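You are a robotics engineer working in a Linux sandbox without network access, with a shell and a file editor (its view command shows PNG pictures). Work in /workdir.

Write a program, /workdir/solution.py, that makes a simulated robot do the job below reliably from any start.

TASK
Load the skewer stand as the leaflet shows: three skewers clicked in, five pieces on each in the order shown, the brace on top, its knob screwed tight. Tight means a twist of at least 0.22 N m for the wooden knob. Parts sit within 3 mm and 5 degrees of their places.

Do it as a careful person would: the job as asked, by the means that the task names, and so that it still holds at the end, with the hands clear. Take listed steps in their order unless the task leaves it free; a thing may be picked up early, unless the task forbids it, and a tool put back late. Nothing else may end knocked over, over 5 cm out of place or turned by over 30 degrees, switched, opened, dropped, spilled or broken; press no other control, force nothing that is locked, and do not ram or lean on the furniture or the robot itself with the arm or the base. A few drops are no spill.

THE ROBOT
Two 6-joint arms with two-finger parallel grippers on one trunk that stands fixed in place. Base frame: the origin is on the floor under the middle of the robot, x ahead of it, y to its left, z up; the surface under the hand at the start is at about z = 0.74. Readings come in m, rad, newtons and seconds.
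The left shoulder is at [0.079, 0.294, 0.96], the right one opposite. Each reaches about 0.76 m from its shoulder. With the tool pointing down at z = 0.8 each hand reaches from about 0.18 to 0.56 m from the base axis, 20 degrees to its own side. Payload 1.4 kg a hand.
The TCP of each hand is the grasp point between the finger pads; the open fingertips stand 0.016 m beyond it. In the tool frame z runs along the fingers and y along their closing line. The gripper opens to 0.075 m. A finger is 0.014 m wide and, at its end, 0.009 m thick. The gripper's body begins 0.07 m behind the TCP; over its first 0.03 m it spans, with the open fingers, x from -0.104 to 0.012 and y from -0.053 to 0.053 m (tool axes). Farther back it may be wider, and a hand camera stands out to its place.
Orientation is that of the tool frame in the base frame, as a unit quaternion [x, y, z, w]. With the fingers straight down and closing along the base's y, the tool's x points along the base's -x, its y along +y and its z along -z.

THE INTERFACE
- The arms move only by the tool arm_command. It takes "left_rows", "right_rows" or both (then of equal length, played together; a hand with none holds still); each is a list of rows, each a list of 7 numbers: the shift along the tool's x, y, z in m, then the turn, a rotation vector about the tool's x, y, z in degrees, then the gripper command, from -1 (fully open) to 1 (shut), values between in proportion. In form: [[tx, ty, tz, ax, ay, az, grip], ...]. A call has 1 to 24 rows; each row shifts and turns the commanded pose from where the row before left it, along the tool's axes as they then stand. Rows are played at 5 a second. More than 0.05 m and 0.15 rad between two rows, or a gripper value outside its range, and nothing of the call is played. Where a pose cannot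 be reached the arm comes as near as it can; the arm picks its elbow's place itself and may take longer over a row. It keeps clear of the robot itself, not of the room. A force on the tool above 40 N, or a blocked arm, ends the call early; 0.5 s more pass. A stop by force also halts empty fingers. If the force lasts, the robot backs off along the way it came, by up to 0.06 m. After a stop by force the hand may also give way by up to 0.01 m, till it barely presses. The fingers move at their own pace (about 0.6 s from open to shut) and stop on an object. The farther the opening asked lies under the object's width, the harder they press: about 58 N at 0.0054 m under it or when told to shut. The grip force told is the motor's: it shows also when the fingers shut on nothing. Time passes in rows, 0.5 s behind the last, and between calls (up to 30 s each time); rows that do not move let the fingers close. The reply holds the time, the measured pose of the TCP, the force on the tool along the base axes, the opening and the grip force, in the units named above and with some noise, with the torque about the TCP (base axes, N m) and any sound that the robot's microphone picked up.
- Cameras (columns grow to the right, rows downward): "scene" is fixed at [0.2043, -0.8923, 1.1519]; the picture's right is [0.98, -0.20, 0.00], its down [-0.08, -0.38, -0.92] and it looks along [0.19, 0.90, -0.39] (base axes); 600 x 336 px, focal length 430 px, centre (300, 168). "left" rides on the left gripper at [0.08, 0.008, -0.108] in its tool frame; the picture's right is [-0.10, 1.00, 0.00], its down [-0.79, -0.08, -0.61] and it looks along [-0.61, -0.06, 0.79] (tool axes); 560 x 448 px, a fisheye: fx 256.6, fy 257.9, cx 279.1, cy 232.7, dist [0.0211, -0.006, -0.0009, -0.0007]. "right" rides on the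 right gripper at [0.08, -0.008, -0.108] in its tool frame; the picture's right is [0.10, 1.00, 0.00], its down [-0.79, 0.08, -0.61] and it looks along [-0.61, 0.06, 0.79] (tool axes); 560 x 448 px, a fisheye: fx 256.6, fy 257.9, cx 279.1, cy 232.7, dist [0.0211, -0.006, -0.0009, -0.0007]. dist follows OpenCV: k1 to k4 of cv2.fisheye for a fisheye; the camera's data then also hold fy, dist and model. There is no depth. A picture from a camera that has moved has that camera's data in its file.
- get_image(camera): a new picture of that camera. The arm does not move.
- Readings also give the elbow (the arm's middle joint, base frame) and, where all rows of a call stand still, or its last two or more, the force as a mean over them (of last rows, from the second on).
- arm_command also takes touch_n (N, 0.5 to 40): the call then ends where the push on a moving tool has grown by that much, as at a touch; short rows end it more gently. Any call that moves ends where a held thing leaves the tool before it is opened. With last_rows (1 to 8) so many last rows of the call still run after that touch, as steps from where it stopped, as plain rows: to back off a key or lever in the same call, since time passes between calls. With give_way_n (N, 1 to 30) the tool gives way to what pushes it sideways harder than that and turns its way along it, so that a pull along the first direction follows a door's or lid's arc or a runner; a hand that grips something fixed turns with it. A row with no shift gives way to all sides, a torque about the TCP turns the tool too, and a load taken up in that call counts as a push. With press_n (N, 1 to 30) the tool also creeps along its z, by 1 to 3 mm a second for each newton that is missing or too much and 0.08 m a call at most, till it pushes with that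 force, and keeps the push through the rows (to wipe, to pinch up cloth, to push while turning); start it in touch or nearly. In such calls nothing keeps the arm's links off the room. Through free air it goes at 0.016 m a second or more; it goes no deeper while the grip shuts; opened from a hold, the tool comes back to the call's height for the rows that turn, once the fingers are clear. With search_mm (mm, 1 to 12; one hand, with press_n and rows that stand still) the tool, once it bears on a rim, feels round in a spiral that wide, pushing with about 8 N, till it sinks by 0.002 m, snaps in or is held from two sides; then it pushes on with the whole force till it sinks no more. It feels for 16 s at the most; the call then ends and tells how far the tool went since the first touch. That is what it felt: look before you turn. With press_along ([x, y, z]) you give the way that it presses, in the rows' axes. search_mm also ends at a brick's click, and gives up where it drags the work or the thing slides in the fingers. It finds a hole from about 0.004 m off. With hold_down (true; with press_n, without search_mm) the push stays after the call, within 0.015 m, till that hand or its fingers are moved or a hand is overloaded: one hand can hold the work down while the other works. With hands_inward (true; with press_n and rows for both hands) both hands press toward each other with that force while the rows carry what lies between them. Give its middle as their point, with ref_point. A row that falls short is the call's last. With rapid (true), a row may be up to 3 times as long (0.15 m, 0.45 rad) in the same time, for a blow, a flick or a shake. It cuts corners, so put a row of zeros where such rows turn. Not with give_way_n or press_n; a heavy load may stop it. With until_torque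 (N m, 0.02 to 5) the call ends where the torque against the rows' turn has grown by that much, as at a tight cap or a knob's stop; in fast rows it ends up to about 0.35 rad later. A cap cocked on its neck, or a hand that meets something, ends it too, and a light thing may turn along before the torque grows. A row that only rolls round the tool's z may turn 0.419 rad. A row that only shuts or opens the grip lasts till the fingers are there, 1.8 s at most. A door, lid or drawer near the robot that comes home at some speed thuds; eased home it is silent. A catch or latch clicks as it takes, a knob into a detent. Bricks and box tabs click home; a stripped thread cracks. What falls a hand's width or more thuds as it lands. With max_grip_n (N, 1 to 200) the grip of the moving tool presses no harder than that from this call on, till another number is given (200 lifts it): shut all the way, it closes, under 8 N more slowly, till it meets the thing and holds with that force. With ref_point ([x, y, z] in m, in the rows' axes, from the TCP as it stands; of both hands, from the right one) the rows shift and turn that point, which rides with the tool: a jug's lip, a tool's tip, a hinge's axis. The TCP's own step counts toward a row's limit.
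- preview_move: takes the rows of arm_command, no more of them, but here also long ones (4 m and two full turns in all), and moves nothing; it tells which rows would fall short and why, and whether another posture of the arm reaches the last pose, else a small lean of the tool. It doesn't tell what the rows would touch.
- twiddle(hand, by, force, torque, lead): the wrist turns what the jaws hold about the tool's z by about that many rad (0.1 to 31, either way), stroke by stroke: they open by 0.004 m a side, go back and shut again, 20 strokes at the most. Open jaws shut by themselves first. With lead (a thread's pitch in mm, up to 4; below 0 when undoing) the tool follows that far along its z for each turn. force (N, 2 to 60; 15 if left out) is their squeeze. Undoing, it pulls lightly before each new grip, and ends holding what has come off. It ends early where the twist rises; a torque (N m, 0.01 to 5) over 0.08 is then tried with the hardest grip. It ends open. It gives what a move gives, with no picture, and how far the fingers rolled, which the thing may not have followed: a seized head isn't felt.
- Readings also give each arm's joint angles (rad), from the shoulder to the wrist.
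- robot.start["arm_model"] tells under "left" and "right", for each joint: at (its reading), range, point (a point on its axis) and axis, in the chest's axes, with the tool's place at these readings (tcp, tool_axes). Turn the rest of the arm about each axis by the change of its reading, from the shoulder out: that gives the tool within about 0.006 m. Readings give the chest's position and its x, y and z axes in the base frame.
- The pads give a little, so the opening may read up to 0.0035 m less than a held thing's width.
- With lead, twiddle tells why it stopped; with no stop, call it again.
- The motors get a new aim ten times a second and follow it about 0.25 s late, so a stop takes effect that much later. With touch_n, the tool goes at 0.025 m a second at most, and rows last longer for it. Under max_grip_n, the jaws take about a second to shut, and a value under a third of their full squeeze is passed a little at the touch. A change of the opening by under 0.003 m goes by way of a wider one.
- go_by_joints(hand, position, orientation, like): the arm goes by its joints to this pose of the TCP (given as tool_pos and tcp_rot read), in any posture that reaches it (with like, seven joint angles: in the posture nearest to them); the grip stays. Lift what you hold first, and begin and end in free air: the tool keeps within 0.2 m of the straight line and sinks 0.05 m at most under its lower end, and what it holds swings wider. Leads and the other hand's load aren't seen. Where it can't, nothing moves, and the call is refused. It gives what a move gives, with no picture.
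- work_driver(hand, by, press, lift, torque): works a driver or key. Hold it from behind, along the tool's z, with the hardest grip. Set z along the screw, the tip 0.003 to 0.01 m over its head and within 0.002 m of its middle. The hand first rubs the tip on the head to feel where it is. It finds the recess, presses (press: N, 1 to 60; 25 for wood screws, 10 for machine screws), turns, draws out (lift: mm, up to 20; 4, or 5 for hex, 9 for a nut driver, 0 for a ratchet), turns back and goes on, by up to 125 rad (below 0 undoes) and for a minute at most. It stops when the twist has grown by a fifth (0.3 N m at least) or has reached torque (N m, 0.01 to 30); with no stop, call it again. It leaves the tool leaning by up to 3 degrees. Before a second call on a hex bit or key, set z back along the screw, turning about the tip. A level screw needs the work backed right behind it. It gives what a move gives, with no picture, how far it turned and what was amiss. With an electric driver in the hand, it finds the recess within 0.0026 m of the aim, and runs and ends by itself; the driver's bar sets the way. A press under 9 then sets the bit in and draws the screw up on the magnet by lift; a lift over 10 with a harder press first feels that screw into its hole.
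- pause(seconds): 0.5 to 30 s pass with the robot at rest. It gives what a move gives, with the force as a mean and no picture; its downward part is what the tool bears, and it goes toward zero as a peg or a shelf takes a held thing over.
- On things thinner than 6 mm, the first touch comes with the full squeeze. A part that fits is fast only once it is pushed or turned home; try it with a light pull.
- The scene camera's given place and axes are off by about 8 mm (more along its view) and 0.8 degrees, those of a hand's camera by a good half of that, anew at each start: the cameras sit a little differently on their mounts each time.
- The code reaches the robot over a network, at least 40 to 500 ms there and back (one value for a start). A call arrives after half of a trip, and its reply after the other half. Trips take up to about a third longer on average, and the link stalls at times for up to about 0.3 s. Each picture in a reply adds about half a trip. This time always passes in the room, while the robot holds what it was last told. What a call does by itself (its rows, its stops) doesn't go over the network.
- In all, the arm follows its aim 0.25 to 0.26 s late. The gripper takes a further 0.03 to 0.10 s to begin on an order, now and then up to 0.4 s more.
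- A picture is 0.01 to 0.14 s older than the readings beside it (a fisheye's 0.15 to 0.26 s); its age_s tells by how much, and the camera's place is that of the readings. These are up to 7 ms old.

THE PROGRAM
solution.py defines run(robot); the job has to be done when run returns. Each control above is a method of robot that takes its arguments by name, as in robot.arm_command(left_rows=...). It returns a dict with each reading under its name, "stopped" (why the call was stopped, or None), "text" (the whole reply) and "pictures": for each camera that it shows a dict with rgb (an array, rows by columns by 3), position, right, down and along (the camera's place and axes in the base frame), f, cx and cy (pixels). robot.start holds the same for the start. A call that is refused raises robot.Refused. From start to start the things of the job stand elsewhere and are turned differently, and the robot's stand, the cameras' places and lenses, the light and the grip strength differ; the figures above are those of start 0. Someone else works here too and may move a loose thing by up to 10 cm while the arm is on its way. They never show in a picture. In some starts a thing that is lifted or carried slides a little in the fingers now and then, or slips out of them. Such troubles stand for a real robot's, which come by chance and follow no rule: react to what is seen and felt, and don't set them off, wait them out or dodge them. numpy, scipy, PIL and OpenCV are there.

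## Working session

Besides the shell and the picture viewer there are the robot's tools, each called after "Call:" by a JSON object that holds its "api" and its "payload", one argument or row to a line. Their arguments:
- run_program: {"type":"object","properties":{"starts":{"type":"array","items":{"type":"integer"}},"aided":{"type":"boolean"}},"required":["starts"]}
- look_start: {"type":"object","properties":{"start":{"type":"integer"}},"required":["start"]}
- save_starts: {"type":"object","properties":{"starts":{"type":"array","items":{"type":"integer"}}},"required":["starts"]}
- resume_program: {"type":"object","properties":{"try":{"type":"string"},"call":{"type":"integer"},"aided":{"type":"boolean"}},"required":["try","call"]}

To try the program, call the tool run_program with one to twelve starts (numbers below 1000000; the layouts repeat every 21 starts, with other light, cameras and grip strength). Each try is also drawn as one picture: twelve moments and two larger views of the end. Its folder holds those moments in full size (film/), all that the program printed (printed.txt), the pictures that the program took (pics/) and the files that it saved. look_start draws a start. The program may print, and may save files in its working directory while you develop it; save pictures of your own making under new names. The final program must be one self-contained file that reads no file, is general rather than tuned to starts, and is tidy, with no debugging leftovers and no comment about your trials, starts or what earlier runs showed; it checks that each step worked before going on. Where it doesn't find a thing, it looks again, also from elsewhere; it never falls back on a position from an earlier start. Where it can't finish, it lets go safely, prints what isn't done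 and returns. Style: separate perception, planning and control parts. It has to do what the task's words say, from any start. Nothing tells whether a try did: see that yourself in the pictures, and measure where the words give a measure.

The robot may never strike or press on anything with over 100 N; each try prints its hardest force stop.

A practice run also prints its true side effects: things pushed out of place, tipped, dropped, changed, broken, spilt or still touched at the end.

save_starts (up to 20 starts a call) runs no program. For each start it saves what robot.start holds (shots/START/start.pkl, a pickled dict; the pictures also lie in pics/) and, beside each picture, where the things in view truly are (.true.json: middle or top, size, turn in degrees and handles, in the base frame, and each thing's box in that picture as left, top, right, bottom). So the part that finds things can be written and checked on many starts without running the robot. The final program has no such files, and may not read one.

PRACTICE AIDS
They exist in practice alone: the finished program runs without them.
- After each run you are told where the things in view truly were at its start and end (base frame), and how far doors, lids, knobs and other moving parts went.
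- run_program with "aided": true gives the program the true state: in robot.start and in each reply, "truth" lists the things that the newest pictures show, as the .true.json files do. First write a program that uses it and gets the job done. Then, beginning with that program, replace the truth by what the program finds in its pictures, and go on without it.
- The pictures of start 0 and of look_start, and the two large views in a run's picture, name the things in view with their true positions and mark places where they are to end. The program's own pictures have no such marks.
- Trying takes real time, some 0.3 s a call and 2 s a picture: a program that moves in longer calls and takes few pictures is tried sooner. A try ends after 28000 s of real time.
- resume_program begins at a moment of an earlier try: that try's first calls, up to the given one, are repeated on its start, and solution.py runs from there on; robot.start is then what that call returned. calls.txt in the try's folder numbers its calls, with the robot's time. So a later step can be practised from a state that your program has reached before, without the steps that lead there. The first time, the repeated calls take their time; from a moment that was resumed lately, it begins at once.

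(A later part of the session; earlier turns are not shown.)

```bash
cd /workdir/dev; cat m5_plan.py
```

```text
# ======================================================================================
# Planning
# ======================================================================================

HOVER = 50 * MM
LIFT = 30 * MM
OVERHEAD = 22 * MM
LEAD_IN = 5 * MM
LEAST = 1.5 * MM
CHANCE = np.random.default_rng(0)

# The angles (degrees) between the fingers and a thing's axis in the holds.
TILTS = (-40, -30, -20, -10, 0, 10, 18, 25, 32, 38, 44, 48, 52, 57, 64)
CROSSWISE = {**{kind: (-77, -64, -52, 77, 90) for kind in PIECES}, KNOB: (-70, -62, -55, 70, 90),
             SKEWER: (-116, -103, -90, -77, 77, 90, 103, 116, 128)}
# At this angle the camera looks along the thing's axis, and the fingers hide its far end.
END_ON = -38 * DEG

# The tilts (degrees) at which things may be let go on the table so that they come to rest upright or lying, the best first.
UPRIGHT = {**{kind: (0, 12, 24) for kind in PIECES}, BRACE: (0,), KNOB: (0, 8, 15, 21)}
LYING = {**{kind: (90,) for kind in PIECES}, KNOB: (70, 80, 100), SKEWER: (93, 86, 70, 45)}


def hand_spheres(gap):
    """Spheres (x, y, z, radius) in the tool frame that enclose the fingers, the gripper and its camera."""
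    rows = [(11.5, 4.5, -2.5, 2.5, 2), (5, 4.5, -15, 2.5, 3), (-2, 5, -27, 2, 4), (-16, 7, -40, 0, 4),
            (-31, 9, -58, -2, 5), (-47, 12, -72, -5, 5), (-60, 13, -88, -5, 5)]
    fingers = [(x, side * (gap / 2 / MM + r), z, r)
               for z, r, *span in rows for x in np.linspace(*span) for side in (-1, 1)]
    body = [(x, y, -82, 12) for x in np.linspace(-92, 0, 6) for y in np.linspace(-41, 41, 6)]
    back = [(x, y, -105, 20) for x in (-80, -44, -8) for y in (-30, 0, 30)] + [(-44, 0, -140, 40)]
    camera = [(87, 0, -117, 26), (55, 0, -118, 18), (25, 0, -115, 18)]
    return np.array(fingers + body + back + camera) * MM


def carried_spheres(kind, held):
    return np.c_[held.points(kind.pucks[:, :3]), np.hypot(*kind.pucks[:, 3:].T)]


def upright_pucks(kind, pose):
    """Upright cylinders (x, y, z, radius, half height) that enclose a thing at pose."""
    radius, half = kind.pucks[:, 3:].T
    rise, lean = abs(pose.axis[2]), norm(pose.axis[:2])
    return np.c_[pose.points(kind.pucks[:, :3]), np.hypot(radius, half * lean), half * rise + radius * lean]


class Obstacles:
    """What the arm has to keep clear of: the table, all that is on it, and the room beyond its ends."""

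    def __init__(self, scene, without=()):
        stand = np.array([(0, 0, 91, 5, 91), (0, 0, 152, 10, 3)] + [(*at[:2] / MM, 13, 10.5, 13) for at in SOCKETS]) * MM
        pucks = [np.c_[scene.stand.points(stand[:, :3]), stand[:, 3:]]]
        pucks += [upright_pucks(thing.kind, thing.pose) for thing in scene.loose if thing not in without]
        pucks += [upright_pucks(thing.kind, scene.stand @ thing.pose) for thing in scene.fitted]
        self.pucks, self.tray, self.tried = np.vstack(pucks), scene.stand.p, scene.tried
        self.boards = [(pose, np.r_[np.array(BOARD_SIZES[name]) * MM / 2 + 4 * MM, BOARD])
                       for name, pose in scene.boards.items()]
        slope = about(1, -55 * DEG)
        self.boxes = [(Pose([0, 0, 0.4]), (0.165, 0.42, 0.4)), (Pose([0, 0, 1.0]), (0.11, 0.2, 0.4)),
                      (scene.leaflet @ Pose(slope @ [0.15, 0, -0.05], slope), (0.15, 0.215, 0.05)),
                      (scene.boards["wood"] @ HOLDER, np.r_[HOLDER_SIZE, 22] * MM / 2)]
        self.boxes += [(scene.table @ Pose([0, end * (TABLE_SIZE[1] * MM / 2 + 0.33), 0]), (1, 0.3, 1)) for end in (-1, 1)]
        if not scene.brace_on_peg():
            self.boxes.append((scene.boards["wood"] @ PEG, (0.012, 0.012, 0.02)))

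    @staticmethod
    def _from_boxes(boxes, points):
        outside = np.array([abs((points - pose.p) @ pose.R) - half for pose, half in boxes])
        return (norm(np.maximum(outside, 0)) + np.minimum(outside.max(-1), 0)).min(0)

    def gaps(self, centres, radii):
        """For each set of spheres, its least distance from the floor and from everything else."""
        x, y, z = np.moveaxis(centres, -1, 0).astype(np.float32)
        radius, height = np.hypot(x - self.tray[0], y - self.tray[1]), z - TABLE
        floor = np.minimum(height - TRAY * (radius < 0.104), self._from_boxes(self.boards, centres))
        rim = np.hypot(radius - 0.104, np.maximum(height - 0.0145, 0)) - 0.004
        rest = np.minimum(rim, self._from_boxes(self.boxes, centres))
        low, high = centres.reshape(-1, 3).min(0) - 0.09, centres.reshape(-1, 3).max(0) + 0.09
        extent = self.pucks[:, [3, 3, 4]]
        near = np.all((self.pucks[:, :3] + extent > low) & (self.pucks[:, :3] - extent < high), 1)
        for px, py, pz, radius, half in self.pucks[near].astype(np.float32):
            out, over = np.sqrt((x - px) ** 2 + (y - py) ** 2) - radius, abs(z - pz) - half
            rest = np.minimum(rest, np.where((out > 0) & (over > 0), np.sqrt(out ** 2 + over ** 2), np.maximum(out, over)))
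        return (floor - radii).min(-1), (rest - radii).min(-1)

    def arm_gaps(self, kin, q, spheres):
        centres = np.concatenate([kin.true_pose(q).points(spheres[:, :3]), kin.forearm(q)], -2)
        return self.gaps(centres, np.r_[spheres[:, 3], [0.042] * 6])


def via_postures(kin, ends):
    """Postures that a route may pass through: the ends, lifted and drawn in, and a scatter between them."""
    tools = kin.true_pose(ends)
    inward = unit((kin.base - tools.p) * [1, 1, 0])
    shifts = np.array([rise * UP + back * inward for rise in (0.02, 0.05, 0.1, 0.16, 0.23) for back in (0, 0.05, 0.12)])
    lifted, room = kin.readings_for(tools[None].shifted(shifts))
    blend = np.clip(CHANCE.uniform(-0.3, 1.3, (250, 1)), 0, 1)
    scatter = CHANCE.normal([0, -0.2, -0.1, 0, 0, 0], [0.2, 0.25, 0.3, 0.3, 0.1, 0.1], (250, 6))
    scatter += ends[0] + blend * (ends[1] - ends[0])
    usable = (kin.inverse(kin.forward(scatter))[1] > 0.1) & (kin.forward(scatter).axis[:, 2] < -0.2)
    return np.vstack([ends, lifted[room > 0.05], scatter[usable]])


def route(kin, start, goal, obstacles, spheres, margin):
    """Postures by which the arm gets from start to goal, or None.

    Away from the ends it keeps the margin, and twice that over the floor, where something unseen may lie.
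    """
    ends = np.array([start, goal])
    tight, places = np.array(obstacles.arm_gaps(kin, ends, spheres)) - 2 * MM, kin.true_pose(ends).p
    margins, from_body = np.array([[2 * margin], [margin]]), min(*kin.body_gap(ends), 8 * MM) - 2 * MM

    def free(q):
        away = norm(kin.true_pose(q).p[:, None] - places)
        least = np.minimum((tight[:, None] + 9 * margin * away).min(-1), margins)
        return np.all(obstacles.arm_gaps(kin, q, spheres) > least, 0) & (kin.body_gap(q) > from_body)

    nodes = via_postures(kin, ends)
    nodes = nodes[free(nodes) | (np.arange(len(nodes)) < 2)]
    points = kin.true_pose(nodes).p
    lengths = 0.05 + norm(points[:, None] - points) + 0.1 * abs(nodes[:, None] - nodes).max(-1)
    checked = set()
    for _ in range(700):
        before = dijkstra(lengths, indices=1, return_predecessors=True)[1]
        way = [0]
        while way[-1] > 1 or len(way) == 1:
            way.append(before[way[-1]])
        if way[-1] < 0:
            break
        for a, b in zip(way, way[1:]):
            if (a, b) not in checked and not free(np.linspace(nodes[a], nodes[b], int(lengths[a, b] / 0.015))).all():
                lengths[a, b] = lengths[b, a] = np.inf
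                break
            checked.add((a, b))
        else:
            return nodes[way[1:]]
    return None


def strain(kin, obstacles, stops, spheres, least=LEAST):
    """What it costs to pass through tool poses (the last array dimension); infinite where it can't be done."""
    q, room = kin.readings_for(stops)
    room = room.min(-1)
    cost = np.full(room.shape, np.inf)
    within = (room > 0.04 + 10 * least) & (stops.axis[..., 0, 2] < -0.2)
    if within.any():
        batches = np.array_split(q[within], 1 + q[within].size // 2400)
        floor, rest = np.hstack([np.min(obstacles.arm_gaps(kin, batch, spheres), -1) for batch in batches])
        cost[within] = np.where(np.minimum(floor, rest) > least, 0, np.inf) + (
            ramp(room[within], 0.4, 0.05) ** 2 + ramp(room[within], 0.12, 0.06) + 1.5 * kin.stretch(q[within]).max(-1) ** 2
            + 0.3 * ramp(floor, 0.008, 0) + 3 * ramp(rest, 0.012, 0) ** 2
            + 0.05 * np.sum((q[within][:, 0, 4:] - Kinematics.SQUARE[4:]) ** 2, -1))
    return cost


def holds(kind, makeshift=False):
    """Tool poses in a thing's own frame that grip it, and a cost for each.

    Makeshift holds, crosswise or with the very fingertips, only serve to move a thing to a better place on the table.
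    A skewer that is held from the side pivots easily, so it is best held near its collar. The knob's place in the jaws
    is hard to tell from the side.
    """
    sectors = np.arange(0, 120, 15) * DEG if kind is BRACE else [0.0]
    tilts = np.r_[TILTS, CROSSWISE.get(kind, ()) if makeshift else ()] * DEG
    shorts = [0, 7 * MM] if makeshift and kind in PIECES else [0.0]
    tilt, tip, azimuth, short = (a.ravel() for a in np.meshgrid(tilts, kind.tips, sectors, shorts))
    R = leaning(azimuth, tilt)
    height = tip + 6 * MM * np.cos(tilt) + 7 * MM * abs(np.sin(tilt))
    hold = backed_off(Pose(height[:, None] * UP - R @ ANCHOR, R), short[:, None])
    cost = (tilt / (50 * DEG)) ** 2 + 2 * ramp(abs(tilt), 50 * DEG, 64 * DEG)
    cost = np.where(np.isin(tilt, np.array(TILTS) * DEG), cost, 0.5 + abs(np.cos(tilt)))
    low = (abs(tilt) > 50 * DEG) & (kind is SKEWER)
    cost += 20 * abs(tip - np.where(low, 40 * MM, kind.tips[0])) + 2 * (short > 0)
    if kind is SKEWER:
        tip_clear = hold.inverse().point(SKEWER_LENGTH * UP)[:, 2] > -64 * MM
        usable = tip_clear & (abs(tilt - END_ON) > 30 * DEG)
        return backed_off(hold, -3 * MM * (abs(tilt) > 45 * DEG)[:, None])[usable], cost[usable]
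    if kind is KNOB:
        cost += 5 * (tilt > 35 * DEG) * (not makeshift)
        from_below = Pose(-3 * MM * UP, about(0, np.pi)) @ hold
        return Pose(np.vstack([hold.p, from_below.p]), np.vstack([hold.R, from_below.R])), np.tile(cost, 2)
    if kind in PIECES:
        covered = kind.height / 2 - tip - short * np.cos(tilt)
        return hold[covered > 5 * MM], (cost + 2 * ramp(covered, 11.5 * MM, 6.5 * MM))[covered > 5 * MM]
    return hold, cost


def squared(kind, held, gap):
    """A thing's pose in the tool frame once the jaws have centred it and, as far as their gap tells, laid it square."""
    gripped = held.inverse().point(ANCHOR) * UP
    R = turn_onto(held.axis, held.axis * [1, 0, 1]) @ held.R
    if kind in PIECES and kind.symmetry:
        turns = np.arange(-45, 46, 3) * DEG
        spans = np.ptp((R @ about(2, turns))[:, 1] @ kind.body.T, axis=1)
        R = R @ about(2, turns[(abs(spans - MM - gap) + 0.003 * abs(turns)).argmin()])
    return Pose(held.point(gripped) * [1, 0, 1] - R @ gripped, R)


def backed_off(tool, distance):
    return tool.shifted(-distance * tool.axis)


def grasping(kin, obstacles, kind, grasps, least=LEAST):
    """What it costs to come in along the fingers, to grip and to lift; more for a grasp that has failed again and again.

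    A lying skewer is so thin that both fingertips have to go right down to what it lies on, before the gripper's body does.
    """
    rises = np.outer([6 * MM * (kind is SKEWER), 0, 0, LIFT], UP)
    shallow = (grasps.p[..., 2] < TABLE + 0.035) & (angle_between(grasps.axis, -UP) > 32 * DEG)
    uneven = (8 * abs(grasps.R[..., 2, 1]) + 6 * shallow) * (kind is SKEWER)
    stops = backed_off(grasps[..., None], np.array([0, 0.4, 1, 0])[:, None] * HOVER)
    tries = sum((norm(grasps.p - tried.p) < 0.02) & (np.sum(grasps.R * tried.R, (-1, -2)) > 2.85) for tried in obstacles.tried)
    cost = strain(kin, obstacles, stops.shifted(rises), hand_spheres(kind.opening), least)
    return cost + uneven + 1.5 * np.maximum(tries - 1, 0)


def picking(kin, obstacles, thing, hold):
    """For each hold, the best tool pose that takes the thing so, and its cost.

    Where room is short, the open jaws may stand off centre round the thing, and graze what is beside it.
    """
    kind = thing.kind
    grasps = (thing.pose @ kind.sides)[None] @ hold[:, None]
    costs = grasping(kin, obstacles, kind, grasps) + kind.skews
    for tight in [grasps @ Pose([0, aside * MM, 0]) for aside in (0, -3.5, 3.5) if costs.min() > 3]:
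        cost = grasping(kin, obstacles, kind, tight, -LEAST / 2) + kind.skews + 2
        grasps.p[cost < costs], costs = tight.p[cost < costs], np.minimum(cost, costs)
    return grasps[np.arange(len(costs)), costs.argmin(1)], costs.min(1)


# Where a thing is to go. ways holds its poses, by alternative and by stop on the way down, and costs what
# it costs to let go there. On the stand, seat is its last pose in the stand's frame and mouth the height
# at which its foot meets its mate; on the table both are None.
Goal = collections.namedtuple("Goal", "ways costs seat mouth")


def placing(kin, obstacles, kind, hold, goal, least=LEAST):
    """For each hold, the thing's first and last pose on its best way to the goal, and the cost."""
    stops = goal.ways[None] @ hold[:, None, None]
    costs = strain(kin, obstacles, stops[..., None], hand_spheres(kind.opening), least)
    costs = np.maximum.accumulate(costs, -1) + goal.costs
    way, stop = np.unravel_index(costs.reshape(len(costs), -1).argmin(1), costs.shape[1:])
    return goal.ways[way, 0], goal.ways[way, stop], costs.min((1, 2))


def stand_goal(scene, kind, at, mouth, rises, turns=0.0):
    """The goal with its seat at a point of the stand; the thing may be let go at the given rises above it."""
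    entry = mouth - at[2] - kind.foot[2]
    heights = [entry + OVERHEAD * (2 if kind is SKEWER else 1), entry - LEAD_IN, *rises]
    stops = Pose(np.outer(heights, UP), about(2, np.asarray(turns)))
    ways = (scene.stand @ Pose(at) @ spins(kind.symmetry * (kind is BRACE)))[:, None] @ stops[None]
    return Goal(ways, np.r_[np.inf, np.inf, 15 * np.array(rises)], Pose(at), mouth)


def open_goals(scene, kind):
    """The places on the stand at which a thing of the kind is still wanted."""
    goals, tip = [], COLLAR_TOP + SKEWER_LENGTH
    for at in scene.seats(kind):
        if kind in PIECES:
            threaded = tip - at[2] - kind.height / 2 - 8 * MM
            goals.append(stand_goal(scene, kind, at, tip, np.linspace(threaded, max(threaded - 0.06, 4 * MM), 5)))
        elif kind is KNOB:
            goal = stand_goal(scene, kind, at, STUD_TOP, [7.5 * MM] * 3, np.array([0, 0, -30, -60, -90]) * DEG)
            goals.append(goal._replace(costs=np.r_[[np.inf] * 4, 0]))
        else:
            goals.append(stand_goal(scene, kind, at, STUD_TOP if kind is BRACE else SOCKET_TOP, [0]))
    return goals


def lowest(kind, R):
    """The height of a thing's lowest point over its origin, in the attitudes R."""
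    return (R[..., 2, :] @ np.vstack([kind.body, kind.foot]).T).min(-1)


def free_places(scene, obstacles, reach):
    """Places on the table or on a board with level room for reach all round, the roomiest first."""
    spots, places = [], []
    for x, y in itertools.product(np.arange(0.22 + reach, 0.58, 0.035), np.arange(-0.53 + reach, 0.4, 0.035)):
        at = np.array([x, y, TABLE])
        at[2], distance = scene.levels(at)[-1], norm((at - scene.stand.p)[:2])
        room = obstacles.gaps(np.array([[at + 0.015 * UP]]), reach)[1][0]
        level = abs(scene.over_edge(at)) > min(reach, 0.03) + 0.005 and scene.off_table(at) < -reach - 0.045
        if level and room > 0.012 and distance > 0.11:
            spots.append((min(room, 0.06) - 0.2 * distance, at))
    for _, at in sorted(spots, key=lambda spot: -spot[0]):
        places += [at] * all(norm(at - other) > 0.06 for other in places)
    return places[:20]


def table_goals(scene, kind, without=(), lying=False):
    """The ways to set a thing down at each free place.

    A skewer needs room only along the line on which it will lie, best on the table: a board may shift as it is taken again.
    """
    tilts = np.array((LYING if lying or kind is SKEWER else UPRIGHT)[kind]) * DEG
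    attitudes = (spins(0).R[:, None] @ about(1, np.union1d(tilts, -tilts))).reshape(-1, 3, 3)
    costs = 3 * abs(angle_between(attitudes[..., 2], UP) - tilts[0])[:, None] + [np.inf, 0]
    middle = (kind.body[:, 2].max() + kind.body[:, 2].min()) / 2 * UP
    origins = -(attitudes @ middle) * [1, 1, 0] - np.outer(lowest(kind, attitudes), UP)
    obstacles, goals = Obstacles(scene, without), []
    for at in free_places(scene, obstacles, 0.025 if kind is SKEWER else norm(kind.body - middle).max()):
        clear, unsure = np.ones(len(attitudes), bool), np.zeros((len(attitudes), 1))
        if kind is SKEWER:
            lines = at + 0.012 * UP + unit(attitudes[:, None, :, 2] * [1, 1, 0]) * np.linspace(-0.09, 0.09, 13)[:, None]
            floor, rest = obstacles.gaps(lines, 0.009)
            clear = (floor > 0) & (rest > 0.008) & (scene.off_table(lines).max(-1) < -0.04)
            unsure += (at[2] > TABLE) + np.ptp(np.sign(scene.over_edge(lines)), axis=-1, keepdims=True) / 2
        if clear.any():
            ways = Pose(at + origins, attitudes)[clear][:, None].shifted(np.outer([LIFT, 0], UP))
            goals.append(Goal(ways, (costs + unsure)[clear], None, None))
    return goals


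def rested(kind, pose):
    """How a thing comes to rest that is let go on the table at pose."""
    rests = np.r_[[0] * (kind in UPRIGHT), SIDE_RESTS.get(kind, ())] * DEG
    tilt = rests[abs(rests - angle_between(pose.axis, UP)).argmin()]
    R = turn_onto(pose.axis, np.cos(tilt) * UP + np.sin(tilt) * unit(pose.axis * [1, 1, 0])) @ pose.R
    return Pose(pose.p + (lowest(kind, pose.R) - lowest(kind, R)) * UP, R)


# One hand takes thing with the tool at grasp, that is by hold, and lets go of it at the pose end of goal.
Transfer = collections.namedtuple("Transfer", "cost side thing grasp hold goal end")


def transfers(kins, scene, things, goals, without=()):
    """For each pair of a thing and the index of a goal, the cheapest transfer, where there is any."""
    kind, found = things[0].kind, {}
    hold, awkward = holds(kind, makeshift=goals[0].seat is None)
    for side, kin in kins.items():
        picks = [picking(kin, Obstacles(scene, [thing, *without]), thing, hold) for thing in things]
        usable = np.flatnonzero(np.any([np.isfinite(cost) for _, cost in picks], 0))
        for index, goal in enumerate(goals if len(usable) else ()):
            gone = things if len(things) == 1 else []
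            _, ends, place = placing(kin, Obstacles(scene, [*gone, *without]), kind, hold[usable], goal)
            for thing, (grasps, pick) in zip(things, picks):
                total = (awkward + pick)[usable] + place
                best = total.argmin()
                if total[best] < found.get((thing, index), [np.inf])[0]:
                    found[thing, index] = Transfer(total[best], side, thing, grasps[usable[best]], hold[usable[best]],
                                                   goal, ends[best])
    return found


def cheapest(options):
    return min(filter(None, options), key=lambda option: option.cost, default=None)


def direct_transfer(kins, scene, things, goals):
    """The first step of the cheapest way to bring things to goals, each with one hand and one grip, or None."""
    found = transfers(kins, scene, things, goals)
    slots = [*range(len(goals)), *[None] * (len(things) - len(goals))]
    plans = [[found[pair] for pair in zip(things, order) if pair in found] for order in set(itertools.permutations(slots))]
    return cheapest(min(plans, key=lambda plan: sum(step.cost - 20 for step in plan)))


def detour(kins, scene, thing, goals):
    """The cheapest transfer to a place on the table from which the thing can go on to one of the goals, or None.

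    A knob has to stand upright before it goes on. One on its head is turned over in two goes, by way of its side.
    """
    kind, best = thing.kind, None
    upturned, lying = kind is KNOB and thing.pose.axis[2] < -0.5, kind in LYING and abs(thing.pose.axis[2]) < 0.5
    upright = [] if kind is SKEWER else table_goals(scene, kind, [thing])
    places = upright * (not upturned) + (table_goals(scene, kind, [thing], lying=True) if upturned or lying else [])
    firsts = transfers(kins, scene, [thing], places).values() if places else []
    for first in sorted(firsts, key=lambda first: first.cost):
        if best and best.cost < first.cost + 1:
            break
        put = Thing(kind, rested(kind, first.end))
        unready = kind is KNOB and put.pose.axis[2] < 0.9
        onward = cheapest(transfers(kins, scene, [put], upright[:8] if unready else goals, [thing]).values())
        if onward:
            best = cheapest([best, first._replace(cost=first.cost + onward.cost + 2 * (unready and not upturned))])
    return best


def clearing(kins, scene, thing):
    """A transfer that takes away the nearest piece or the knob that hinders the taking of a thing, or None."""
    near = sorted((other for other in scene.loose if other is not thing and other.kind.skin),
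                  key=lambda other: norm(other.pose.p - thing.pose.p))[:4]

    def ways(gone):
        return sum(np.isfinite(picking(kin, Obstacles(scene, [thing, *gone]), thing, holds(thing.kind)[0])[1]).sum()
                   for kin in kins.values())

    for other in sorted(near, key=lambda other: -ways([other])):
        if ways(near) > ways([]):
            away = cheapest(transfers(kins, scene, [other], table_goals(scene, other.kind)[:8]).values())
            if away:
                return away
    return None


def next_transfer(kins, scene, kind):
    """What to move next so that a thing of the kind gets to the stand, or None."""
    things, goals = scene.of_kind(kind), open_goals(scene, kind)
    best = direct_transfer(kins, scene, things, goals) if things else None
    if best:
        failures = sum(norm(tried.p - best.grasp.p) < 0.025 for tried in scene.tried)
        best = best._replace(cost=best.cost + max(failures - 1, 0) + 10 * (kind is KNOB and best.thing.pose.axis[2] < 0.9))
    if best is None or best.cost > 4.5:
        detours = [detour(kins, scene, thing, goals) for thing in ([best.thing] if best else things)]
        best = cheapest([best and best._replace(cost=best.cost - 1), *detours])
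    return best or cheapest(clearing(kins, scene, thing) for thing in things)


def straying(kins, at):
    """How far a place for the stand lies outside the zone in which both hands work well on it."""
    return max(0.275 - at[0], at[0] - 0.5, *(norm((at - kin.base)[:2]) - 0.585 for kin in kins.values()))


def tray_passes(scene, end):
    """Whether the stand's tray has a free way to the pose end, and bare table there."""
    rim = scene.stand.toward(end, np.linspace(0, 1, 9)).points(0.1 * heading(np.arange(48) * np.pi / 24) + 0.012 * UP)
    floor, rest = Obstacles(scene.with_stand_at(end.shifted([-9, 0, 0]))).gaps(rim, 0.008)
    return scene.off_table(end.p) < -0.12 and floor[-1] > 3 * MM and rest.min() > min(rest[0] - MM, 6 * MM)


def stand_transfer(kins, scene, end):
    """The cheapest transfer that carries the stand by its stud to the pose end, or None."""
    hold, awkward = holds(STUD)
    usable = np.split(np.arange(len(awkward)), 2)[not scene.lacking(BRACE)]
    hold, options = STUD.twins[None] @ hold[usable][:, None], []
    stops = scene.stand.toward(end, [0, 0.5, 1])
    for side, kin in kins.items():
        cost = awkward[usable, None] + sum(grasping(kin, Obstacles(scene.with_stand_at(stops[i])), STUD, stops[i] @ hold)
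                                           for i in range(3))
        best = np.unravel_index(cost.argmin(), cost.shape)
        if np.isfinite(cost[best]):
            options.append(Transfer(cost[best], side, Thing(STUD, scene.stand), scene.stand @ hold[best], hold[best],
                                    None, end))
    return cheapest(options)


def homing(kins, free, scene):
    """A transfer by one of the free arms that brings the stand back within good reach, if it has been moved from there."""
    def cost(shift):
        return 4 * max(straying(kins, scene.stand.p + shift) + 0.03, 0) + norm(shift)

    if straying(kins, scene.stand.p) < 0 or not scene.lacking(KNOB):
        return None
    shifts = sorted(np.mgrid[-8:9, -8:9, 0:1].reshape(3, -1).T * 0.015, key=cost)
    ends = (scene.stand.shifted(shift) for shift in shifts if cost(shift) < cost(np.zeros(3)) - 0.05)
    ends = itertools.islice((end for end in ends if tray_passes(scene, end)), 8)
    return next(filter(None, (stand_transfer(free, scene, end) for end in ends)), None)


def best_stroke(kins, scene, knob):
    """The hand, its first pose and the angle of the longest clockwise stroke round the knob, or None."""
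    azimuths, best = np.arange(270, -271, -10) * DEG, (0.0, None)
    obstacles, spheres = Obstacles(scene), hand_spheres(KNOB.opening)
    for (side, kin), tilt in itertools.product(kins.items(), np.arange(0, 31, 5) * DEG):
        R = leaning(azimuths, tilt)
        tools = Pose(knob - 7 * MM * UP - R @ ANCHOR, R)
        usable = np.isfinite(strain(kin, obstacles, tools[:, None].shifted(np.outer([0, -0.008, 0.02], UP)), spheres))
        edges = np.flatnonzero(np.diff(np.r_[0, usable, 0])).reshape(-1, 2)
        for first, after in edges:
            spare = max(0, after - first - 20) // 2
            angle = azimuths[first + spare] - azimuths[after - 1 - spare]
            if angle - 2 * tilt > best[0]:
                best = (angle - 2 * tilt, (side, tools[first + spare], angle))
    return best[1]
```

```bash
cd /workdir/dev; sed -n 1,470p m4_things.py
```

```text
# ======================================================================================
# Perception: the things on the table
# ======================================================================================

TABLE = 0.74
BOARD = 10 * MM

SOCKETS = 64 * MM * heading(np.array([180, 60, -60]) * DEG)
SOCKET_TOP = 26.5 * MM
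COLLAR_TOP = 30.5 * MM
SKEWER_LENGTH = 147 * MM
MIDWAY = 64 * MM
SHOULDER_TOP = 155.5 * MM
BRACE_TOP = 169.5 * MM
STUD_TOP = 182 * MM
THREAD = 7.5 * MM
TRAY = 5 * MM
RIM = 18.4 * MM
RIM_PARTS = [Part("dark", lathe((107.8, 18.4), (99, 0), corners=120), 17.4 * MM)]
SOCKET_PARTS = [Part("brass", lathe((10.8, 5), (10.8, 26.4)) + at, 12 * MM) for at in SOCKETS]
POST_PARTS = [Part(None, lathe((4.9, 20), (4.9, 154.5)), 30 * MM), Part(None, lathe((10.1, 154.5), (10.1, 155.4))),
              Part(None, lathe((3.65, 155.4), (3.65, 181.9)))]
SHAFT = lathe((2.95, 0), (2.95, 136.6), (0.4, 146.8), corners=16)
PEG = Pose([-0.045, 0, 0.026])
HOLDER = Pose([0.1025, 0, 0.02])
HOLDER_SIZE = (34, 164)
TABLE_SIZE = (620, 1200)
BOARD_SIZES = {"white": (319.6, 209.7), "wood": (269.5, 189.7)}


def on_table(xy, yaw=0.0, height=0.0):
    return Pose([xy[0], xy[1], TABLE + height], about(2, yaw))


def board_parts(name):
    return [Part(name, slab(*BOARD_SIZES[name], 12, (0, 0), (0, 10)), 9 * MM)]


def facing(view, pose):
    """The cosine of the angle between a thing's axis and the way to the camera."""
    return unit(view.pose.p - pose.p) @ pose.axis


def spins(period):
    """Turns about a thing's axis that leave it looking the same; a period of 0 stands for a round thing."""
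    return Pose(np.zeros(3), about(2, np.arange(0, 2 * np.pi - 0.01, period or 15 * DEG)))


class Kind:
    """A sort of loose thing, in its own frame with z along its axis.

    parts give its outline and holes what shows besides from close by, pucks (x, y, z, radius, half height)
    enclose it, width is what the jaws span, tips the heights at which the fingertips may end (the best first), symmetry
    the turn after which it looks the same (0 if round), and skin the ranges of hue and chroma by which it is known.
    It can be gripped alike in each of the attitudes in sides, at the cost in skews.
    """

    def __init__(self, name, parts, pucks, width, tips, symmetry=0, skin=None, holes=()):
        self.name, self.parts, self.holes, self.symmetry, self.skin = name, parts, list(holes), symmetry * DEG, skin
        self.pucks, self.width, self.tips = np.array(pucks, float) * MM, width * MM, np.array(tips) * MM
        self.body = np.vstack([part.body for part in parts])
        self.height = np.ptp(self.body[:, 2])
        self.foot = (self.pucks[:, 2] - self.pucks[:, 4]).min() * UP
        self.opening = self.width + 14 * MM
        self.twins = self.sides = spins(self.symmetry)
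        self.skews = 0.0

    def matches(self, view, pixels):
        """Whether the patch that the pixels span has this kind's skin."""
        hue, chroma = view.skin(pixels)
        return self.skin[0] < hue < self.skin[1] and self.skin[2] < chroma < self.skin[3]

    def close_up(self, view, pose):
        """The parts that show from close by."""
        return self.parts + self.holes

    def like(self, pose, other):
        """Of the poses in which the thing looks the same as in pose, the one turned most like other."""
        twins = pose @ self.twins
        twin = twins[np.sum(twins.R * other.R, (1, 2)).argmax()]
        return twin if self.symmetry else Pose(twin.p, turn_onto(other.axis, twin.axis) @ other.R)


class Piece(Kind):
    """A piece of food: round or square with rounded edges, a hole along its axis, and alike at both ends."""

    def __init__(self, name, material, width, height, corner, edge, skin):
        rounding = [(edge, -height / 2), (0.3 * edge, 0.3 * edge - height / 2), (0, edge - height / 2)]
        body = slab(width, width, corner, *rounding, *[(inset, -z) for inset, z in rounding])
        super().__init__(name, [Part(material, body)], [(0, 0, 0, norm(body[:, :2]).max() / MM, height / 2)], width,
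                         [z - height / 2 for z in (3.5, 8, 12) if height - z > 6.5], 90 * (corner < width / 2), skin)
        self.twins, self.sides = (Pose(np.zeros(3), np.vstack([R, about(0, np.pi) @ R])) for R in (self.twins.R, spins(0).R))
        spans = np.ptp(self.sides.inverse().points(body)[..., 1], axis=-1)
        self.skews = 3 * ramp(spans - self.width, 0.5 * MM, 6.5 * MM)
        self.opening = max(self.opening, spans.max() + 10 * MM)

    def close_up(self, view, pose):
        hole = Part(None, lathe((4.5, np.sign(facing(view, pose)) * self.height / 2 / MM)))
        return self.parts + [hole] * int(abs(facing(view, pose)) > 0.3)


class Skewer(Kind):
    """From its tip's side a skewer shows the top of its collar; from elsewhere the collar's edge and the foot as well."""

    PROFILE = [Part(None, lathe((10.2, -4), (10.2, 0))), Part(None, lathe((1.5, -19.5), (2.95, -17), (2.95, -4), corners=16)),
               Part(None, SHAFT, 3 * MM)]

    def close_up(self, view, pose):
        return self.parts if facing(view, pose) > 0.4 else self.PROFILE


ONION = Piece("onion", "onion", 34.7, 18, 17.35, 1.3, (-48, -15, 0.2, 1.5))
PIECES = [ONION,
          Piece("pork", "meat", 30.5, 27, 7.8, 2.0, (8, 28, 0.2, 0.44)),
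          Piece("pickle", "pickle", 29.0, 19, 14.5, 1.4, (86, 115, 0.45, 1.5)),
          Piece("sausage", "meat", 30.8, 23, 15.4, 1.2, (10, 30, 0.44, 1.2)),
          Piece("pineapple", "pineapple", 30.7, 20, 6.4, 2.2, (72, 85, 0.55, 1.5))]
SKEWER = Skewer("skewer", [Part("steel", lathe((10.3, -0.6))), Part(None, SHAFT, 8 * MM)],
                [(0, 0, -2, 9.5, 2), (0, 0, -12, 5, 5)] + [(0, 0, z, 3, 5) for z in range(5, 143, 10)], 5.8,
                (90, 100, 115, 60, 40, 22))
BRACE_ARM = slab(44, 12.7, 0.1, (0, 5.1)) + [0.035, 0, 0]
BRACE = Kind("brace", [Part("steel", lathe((15.1, 14.2)))]
             + [Part("steel", BRACE_ARM @ about(2, bearing(at)).T) for at in SOCKETS]
             + [Part("steel", lathe((10.25, 5.9)) + at) for at in SOCKETS],
             [(0, 0, 7, 15, 7)] + [(*at[:2] * f / MM, 3, 9.8, 3) for at in SOCKETS for f in (0.4, 0.7, 1)],
             29, (6.5,), 120,
             holes=[Part(None, lathe((4.7, 14.21)))] + [Part(None, lathe((4.3, 5.91)) + at) for at in SOCKETS])
KNOB = Kind("knob", [Part("knob", lathe((10.4, -12.3), (17.6, -6.4), (17.6, 4.3), (16.2, 6.4))),
                     Part(None, lathe((10.4, -27), (10.4, -12.3)))],
            [(0, 0, -1, 17.6, 7.4), (0, 0, -17.5, 10.4, 9.5)], 35, (-6,), 0, (32, 44, 0.4, 0.9))
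STUD = Kind("stud", POST_PARTS[2:], [(0, 0, 169, 3.65, 13)], 7.3, (159, 171.5))
# The tilts (degrees) at which things rest on their sides; the knob does so with its nut down or up.
SIDE_RESTS = {**{kind: (90,) for kind in PIECES}, KNOB: (70, 100), SKEWER: (93,)}
WANTED = {SKEWER: 3, **{kind: 3 for kind in PIECES}, BRACE: 1, KNOB: 1}


class Thing:
    def __init__(self, kind, pose):
        self.kind, self.pose = kind, pose

    @property
    def in_holder(self):
        """Whether it is a skewer that stands in a hole."""
        return self.kind is SKEWER and self.pose.axis[2] > 0.98

    @property
    def fallen(self):
        return self.kind is SKEWER and not self.in_holder


class Load(Thing):
    """A thing in the jaws: its pose in the tool frame, that pose as it was taken, and whether it has bumped since."""

    def __init__(self, kind, pose, bumped=False):
        super().__init__(kind, pose)
        self.taken, self.bumped = pose, bumped

    @property
    def askew(self):
        """Whether its axis has slid out past the fingertips or, for a skewer or the knob, has pivoted."""
        pivoted = self.kind in (SKEWER, KNOB) and angle_between(self.pose.axis, self.taken.axis) > 10 * DEG
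        return pivoted or self.pose.point(self.pose.inverse().point(ANCHOR) * UP)[0] > 6.5 * MM


def guess_stand(view):
    """A rough pose of the stand, from brass sockets on a dark tray."""
    spots = []
    for blob in view.blobs("brass"):
        spot = view.on_level(blob.mean(0), TABLE + 0.018)
        around = spot + 0.03 * heading(np.arange(12) * np.pi / 6)
        if 0.2 < spot[0] < 0.7 and abs(spot[1]) < 0.45 and view.at("dark", around).mean() > 0.6:
            spots.append(spot)
    disc = lathe((35, 18), (90, 18), corners=18)
    best, least = None, 0.75
    for a, b in itertools.permutations(spots, 2):
        if abs(norm(b - a) - norm(SOCKETS[1] - SOCKETS[0])) < 0.025:
            yaw = bearing(b - a) - bearing(SOCKETS[1] - SOCKETS[0])
            middle = (a + b) / 2 - about(2, yaw) @ (SOCKETS[0] + SOCKETS[1]) / 2
            pose = on_table(middle, wrap(yaw, 120 * DEG))
            points = pose.points(disc)
            score = view.at("dark", points)[view.sees(points)].sum() / max(view.sees(points).sum(), 20)
            if score > least:
                best, least = pose, score
    return best


def fit_from_afar(view, parts, pose, doubt, reaches):
    """A fixed thing in a picture whose own pose is uncertain by doubt (shift, turn)."""
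    relative = view.pose.inverse() @ pose
    return Fit([view], parts, lambda x: view.pose.nudged(-x) @ relative, np.repeat(doubt, 3), reaches)


def sharpness(view, at):
    """The weight of a view for places on the table: the nearer and the more from above, the greater."""
    sight = at - view.pose.p
    return (sight[..., 2] / norm(sight) ** 2) ** 4


def plan_view(views, material, height, step):
    """A map of the table: grid points at a height, and how much they look like the material."""
    flat = np.mgrid[0.13:0.88:step, -0.70:0.66:step].transpose(1, 2, 0)
    grid = np.dstack([flat, np.full(flat.shape[:2], TABLE + height)])
    total, weights = 0.0, 1e-9
    for view in views:
        uv = view.project(grid)
        weight = (sample(view.free, uv) > 0.99) * sharpness(view, grid)
        total, weights = total + sample(view.colour(material), uv) * weight, weights + weight
    return grid, (total / weights).astype(np.float32)


def best_match(grid, plan, pattern, radius, yaws):
    """Where a pattern (a function of x and y: 1 on the material, -1 off it) suits a map best, and how well."""
    step = grid[1, 0, 0] - grid[0, 0, 0]
    count = int(radius / step)
    offsets = np.mgrid[-count:count + 1, -count:count + 1].transpose(1, 2, 0) * step
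    best = (-np.inf, None)
    for yaw in yaws:
        wanted = pattern(*np.moveaxis(offsets @ about(2, yaw)[:2, :2], 2, 0))
        kernel = (wanted > 0) / np.sum(wanted > 0) - (wanted < 0) / np.sum(wanted < 0)
        score = cv2.filter2D(plan, -1, kernel.astype(np.float32), borderType=cv2.BORDER_CONSTANT)
        at = np.unravel_index(score.argmax(), score.shape)
        if score[at] > best[0]:
            best = (score[at], Pose(grid[at], about(2, yaw)))
    return best


def find_rectangle(views, material, height, size, step, yaws):
    """How well a rectangle of the material (size in mm) shows at a height, and its pose."""
    half = np.array(size) * MM / 2

    def pattern(x, y):
        outside = np.maximum(abs(x) - half[0], abs(y) - half[1])
        return -np.sign(outside) * (abs(outside) < 0.03)

    return best_match(*plan_view(views, material, height, step), pattern, norm(half + 0.03), yaws)


def outside_of(pose, size, at):
    """How far points lie outside a rectangle (size in mm), seen from above."""
    return (abs(((at - pose.p) @ pose.R)[..., :2]) - np.array(size) * MM / 2).max(-1)


def find_board(views, name):
    score, pose = find_rectangle(views, name, BOARD, BOARD_SIZES[name], 0.004, np.arange(-90, 90, 3) * DEG)
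    fit = fit_pose(views, board_parts(name), pose.shifted(-BOARD * UP), (0.01, 1e-5, 1e-5, 3 * DEG), (8, 4))
    return fit.pose if score > 0.4 else None


def find_leaflet(views, stand):
    """The middle of the leaflet's foot, the edge of the paper beyond the stand."""
    grid, plan = plan_view(views, "white", 0.0, 0.004)
    ahead = grid - stand.p
    plan *= (abs(ahead[..., 0] - 0.24) < 0.14) & (abs(ahead[..., 1]) < 0.4)
    return best_match(grid, plan, lambda x, y: np.sign(x) * (abs(x) < 0.016) * (abs(y) < 0.21), 0.22,
                      np.arange(-30, 31, 2) * DEG)[1]


def find_brace(views, table):
    def pattern(x, y):
        along, across = (np.stack([x, y], -1) @ axes[:, :2].T / 0.064 for axes in (SOCKETS, np.cross(UP, SOCKETS)))
        outside = np.hypot(along - np.clip(along, 0, 0.066), across).min(-1) - 0.006
        return (outside < 0) * 1.0 - ((outside > 0.006) & (outside < 0.02))

    plans = [plan_view(views, "steel", height, 0.003) for height in (0.011, 0.031)]
    guesses = [best_match(grid, plan * (outside_of(table, TABLE_SIZE, grid) < 0), pattern, 0.095, np.arange(0, 120, 5) * DEG)[1]
               for grid, plan in plans]
    fit = max((fit_pose(views, BRACE.parts, guess.shifted(-0.005 * UP), (0.005, 0.006, 6 * DEG, 5 * DEG), (7, 4, 3, 2))
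               for guess in guesses), key=lambda fit: fit.support)
    return [Thing(BRACE, fit.pose)] if fit.agreement > 0.45 else []


def share_of(views, material, points):
    """How much each point shows the material in the views that see it, the near ones counting most."""
    total, weights = 0.0, 0.5
    for view in views:
        uv = view.project(points)
        weight = (sample(view.free, uv) > 0.99) * np.minimum(0.3 / norm(points - view.pose.p), 1) ** 4
        total, weights = total + weight * sample(view.colour(material), uv), weights + weight
    return total / weights


def brassiness(views, pose):
    """How much brass shows where the collar of a skewer at pose would hide its socket."""
    return share_of(views, "brass", pose.points(0.6 * SKEWER.parts[0].body)).mean()


def find_standing(views, places):
    """The skewers whose collars show at any of the places."""
    fits = [fit_pose(views, SKEWER.parts[:1], place, (0.003, 1e-5, 1e-5, 1e-5), (4, 2)) for place in places]
    return [Thing(SKEWER, fit.pose) for fit in fits if fit.agreement > 0.15 and brassiness(views, fit.pose) < 0.12]


def steel_lines(views, table):
    """(share, middle, direction) of lines as long as a skewer: each streak in a view, at the heights that suit the others."""
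    heights, lines = TABLE + np.r_[3:42:3, 42:170:8] * MM, []
    pairs = np.array([pair for pair in itertools.product(heights, heights) if min(pair) < TABLE + 0.06])
    for view in views:
        grid, plan = plan_view([view], "streak", 0.01, 0.002)
        mask = (plan > 0.5) & (outside_of(table, TABLE_SIZE, grid) < 0)
        segments = cv2.HoughLinesP(mask.astype(np.uint8), 1, DEG, 35, minLineLength=35, maxLineGap=4)
        for j, i, n, m in np.reshape([] if segments is None else segments, (-1, 4)):
            ends = view.on_level(view.project(grid[[i, m], [j, n]]), pairs)
            a, b = ends[share_of(views, "streak", np.linspace(ends[:, 0], ends[:, 1], 12)).mean(0).argmax()]
            run = (a + b) / 2 + np.outer(np.arange(-50, 51) * 0.003, unit(b - a))
            shares = np.convolve(share_of(views, "streak", run), np.full(53, 1 / 53), "same")
            lines.append((shares.max(), run[shares.argmax()], unit(b - a)))
    return sorted(lines, key=lambda line: -line[0])


def along(middle, axis):
    """The pose of a skewer with its middle and its axis as given; its y is level."""
    return Pose(middle - MIDWAY * axis, about(2, bearing(axis)) @ about(1, angle_between(axis, UP)))


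def contrast(view, points, offset, spread=(0,)):
    """How much the colour at each point differs from that at offset on either side, from 0 to 1.

    A change of tint counts more than one of brightness, as shadows and highlights keep their tint.
    """
    def colour(way):
        level = np.log(sample(view.image, view.project(points + way * offset)) + 20)
        return 4 * level - 3 * level.mean(-1, keepdims=True)

    beside = np.array([colour(1), colour(-1)])
    return np.mean([np.tanh(2.5 * norm(colour(way) - beside).min(0)) for way in spread], 0)


def profiles(views, line, axis):
    """How clearly a shaft shows at each point of a line, and how clearly a collar."""
    rod, wings, weights = 0.0, 0.0, 0.3
    for view in views:
        sight = unit(line - view.pose.p)
        side = unit(np.cross(axis, sight))
        past = np.cross(side, sight) * (6 + 9 * abs(np.sum(sight * axis, -1, keepdims=True))) * MM
        weight = view.sees(line) * np.minimum(0.3 / norm(line - view.pose.p), 1) ** 4
        rod = rod + weight * (contrast(view, line, 5.5 * MM * side, (-0.3, 0, 0.3)) * view.at("grey", line) - 0.25)
        wings = wings + weight * sum(contrast(view, line + way * 7 * MM * side, past) for way in (1, -1)) / 2
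        weights = weights + weight
    return rod / weights, wings / weights


def slide_along(views, shaft, reach, ways):
    """How well a skewer's length and its collar show on the axis of shaft, and its pose, within reach (mm) of that."""
    z = np.arange(-100 - reach, 101 + reach) * MM
    rod, wings = profiles(views, shaft.points(np.outer(MIDWAY + z, UP)), shaft.axis)
    options = []
    for middle, way in itertools.product(np.arange(-reach, reach + 1) * MM, ways):
        ahead = way * (z - middle) + MIDWAY
        inside, collar = (ahead > SKEWER.foot[2]) & (ahead < SKEWER_LENGTH - 3 * MM), abs(ahead + 2 * MM) < 2.5 * MM
        options.append((rod[inside & ~collar].sum() / 30 + wings[collar].mean(), middle, way))
    print('      ways', ['%.2f %.0f' % (max(o for o in options if o[2] == w)[0], max(o for o in options if o[2] == w)[1] / MM) for w in ways])  #DEV
    clarity, middle, way = max(options)
    return clarity, along(shaft.point((MIDWAY + middle) * UP), way * shaft.axis)


def recentre(view, pose):
    """How well a skewer that doesn't stand shows in one view, and its pose, shifted and turned level to suit that."""
    shifts = np.mgrid[-12:13, -12:13].reshape(2, -1, 1) * MM
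    a, b = pose.points(np.outer([0, 2 * MIDWAY], UP))[:, None] + shifts * unit(np.cross(UP, pose.axis))
    best = np.argmax(profiles([view], np.linspace(a, b, 40), unit(b - a))[0].mean(0) - 10 * abs(shifts).sum((0, 2)))
    clarity, found = slide_along([view], along((a[best] + b[best]) / 2, unit(b[best] - a[best])), 15, [1])
    print('    recentre', (found.p - pose.p) / MM, 'clarity %.2f' % clarity)  #DEV
    return clarity, SKEWER.like(found, pose)


def fit_fallen(views, pose):
    """Fits a skewer that doesn't stand, on about the axis of pose: first its shaft, then all of it."""
    def fit_at(start, parts, slide):
        spread = np.r_[2.5, 2.5, slide, 2, 2.5, 1] * np.repeat([MM, DEG], 3)
        return Fit(views, parts, lambda x: start @ Pose(x[:3], turn(x[3:])), spread, (4, 3, 2))

    clarity, pose = slide_along(views, fit_at(pose, SKEWER.PROFILE[2:], 0.1).pose, 36, [1, -1])
    fit = fit_at(pose, SKEWER.PROFILE, 2)
    fit.merit = clarity * fit.agreement
    print('    fallen', fit.pose.p / MM, fit.pose.axis, 'clarity %.2f agree %.2f' % (clarity, fit.agreement))  #DEV
    return fit


def find_fallen(views, table, standing):
    """The skewers, other than those standing, that lie or lean anywhere on the table, the clearest first."""
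    tried, fits = [], []
    for share, middle, axis in steel_lines(views, table):
        if share > 0.4 and len(tried) < 6 and all(norm(middle - other) > 0.02 for other in tried):
            tried.append(middle)
            fits.append(fit_fallen(views, along(middle, axis)))
    poses = [thing.pose for thing in standing]
    for fit in sorted(fits, key=lambda fit: -fit.merit):
        if fit.merit > 1.3 and all(norm(np.cross(pose.axis, fit.pose.points(SHAFT) - pose.p)).max() > 0.025 for pose in poses):
            poses.append(fit.pose)
    return [Thing(SKEWER, pose) for pose in poses[len(standing):]]


def spot(view, kinds):
    """(kind, middle) for each patch that has the colour and about the size of a thing on the table."""
    spots = []
    for kind in kinds:
        for blob in view.blobs(kind.name, 30):
            at = view.on_level(blob.mean(0), TABLE + (0.022 if kind is KNOB else BOARD / 2 + kind.height / 2))
            if kind.matches(view, blob) and 0.15 < at[0] < 0.9 and abs(at[1]) < 0.7:
                rim = silhouette(view, Pose(at), kind.parts[0].body)[1]
                size = len(blob) / cv2.contourArea(rim.astype(np.float32))
                if (0.25 if kind is KNOB else 0.5) < size < 1.5 and sample(view.free, rim).mean() > 0.85:
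                    spots.append((kind, at))
    return spots


def gather(views, kinds, stand):
    """(kind, middle, views that show it) for each thing spotted, the best attested first."""
    groups = []
    for view in views:
        for kind, at in spot(view, kinds):
            if norm(stand.points(SOCKETS)[:, :2] - at[:2]).min() < 0.022:
                continue
            entry = (at, sharpness(view, at), view)
            group = next((g for k, g in groups if k is kind and norm(g[0][0] - at) < 0.024), None)
            if group is None:
                groups.append((kind, [entry]))
            else:
                group.append(entry)
                group.sort(key=lambda e: -e[1])
    groups.sort(key=lambda item: -sum(e[1] ** 0.25 for e in item[1]))
    return [(kind, np.average([e[0] for e in group], 0, [e[1] for e in group]), [e[2] for e in group])
            for kind, group in groups]


def hole_evidence(views, kind, pose):
    """How clearly a dark hole shows where a piece at pose would have one, from 0 to 1."""
    if kind not in PIECES:
        return 0.7
    evidence, weights = 0.0, 0.1
    for view in views:
        z = np.sign(facing(view, pose)) * kind.height / 2 / MM
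        hole, flesh = (view.at("shade", pose.points(lathe((r, z), corners=10))).mean() for r in (1.5, 8))
        weight = max(abs(facing(view, pose)) - 0.25, 0)
        evidence, weights = evidence + weight * np.clip((hole - flesh) / 0.4, 0, 1), weights + weight
    return evidence / weights


def fit_resting(views, kind, at, R, level, tilt_spread, reaches=(5, 3, 2)):
    """Fits a thing that shows at at and whose lowest point rests at level, starting from the attitude R."""
    def place(x):
        turned = turn(x[3:]) @ R
        return Pose([start[0] + x[0], start[1] + x[1], level + x[2] - (kind.body @ turned[2]).min()], turned)

    start = np.average([view.on_level(view.project(at), level - (kind.body @ R[2]).min()) for view in views], 0,
                       [sharpness(view, at) for view in views])
    spread = [0.008, 0.008, 1.2 * MM, tilt_spread, tilt_spread, 25 * DEG]
    return Fit(views, kind.parts, place, spread, reaches)


def resting_poses(views, kind, at, levels, by_edge):
    """How a piece or the knob near at may lie: (score, pose) for flat, leaning and on its side, the best first."""
    def best(attitudes, levels, tilt_spread, penalty):
        fits = [fit_resting(views, kind, at, R, level, tilt_spread) for R in attitudes for level in levels]
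        scores = [fit.agreement + 0.3 * hole_evidence(views, kind, fit.pose) for fit in fits]
        return max(scores) - penalty, fits[np.argmax(scores)].pose

    yaws = [about(2, yaw * DEG) for yaw in ((0, 30, 60) if kind.symmetry else (0,))]
    ways = [about(2, azimuth * DEG) for azimuth in range(0, 360, 45)]
    found = [best(yaws, levels, 0.3 * DEG, 0.0)]
    if kind is KNOB:
        found.append(best([about(0, np.pi)], levels, 0.3 * DEG, 0.03))
    if found[0][0] < 1.08:
        leaning_ = [way @ about(1, 25 * DEG) @ way.T @ found[0][1].R for way in ways[::2]]
        lying = [way @ about(1, tilt * DEG) for way in ways[:8 if kind is KNOB else 4] for tilt in SIDE_RESTS[kind]]
        found += [best(leaning_, levels[:1], 15 * DEG, 0.07 if by_edge else 0.2), best(lying, levels, 3 * DEG, 0.07)]
    return sorted(found, key=lambda item: -item[0])


class Landmark:
```

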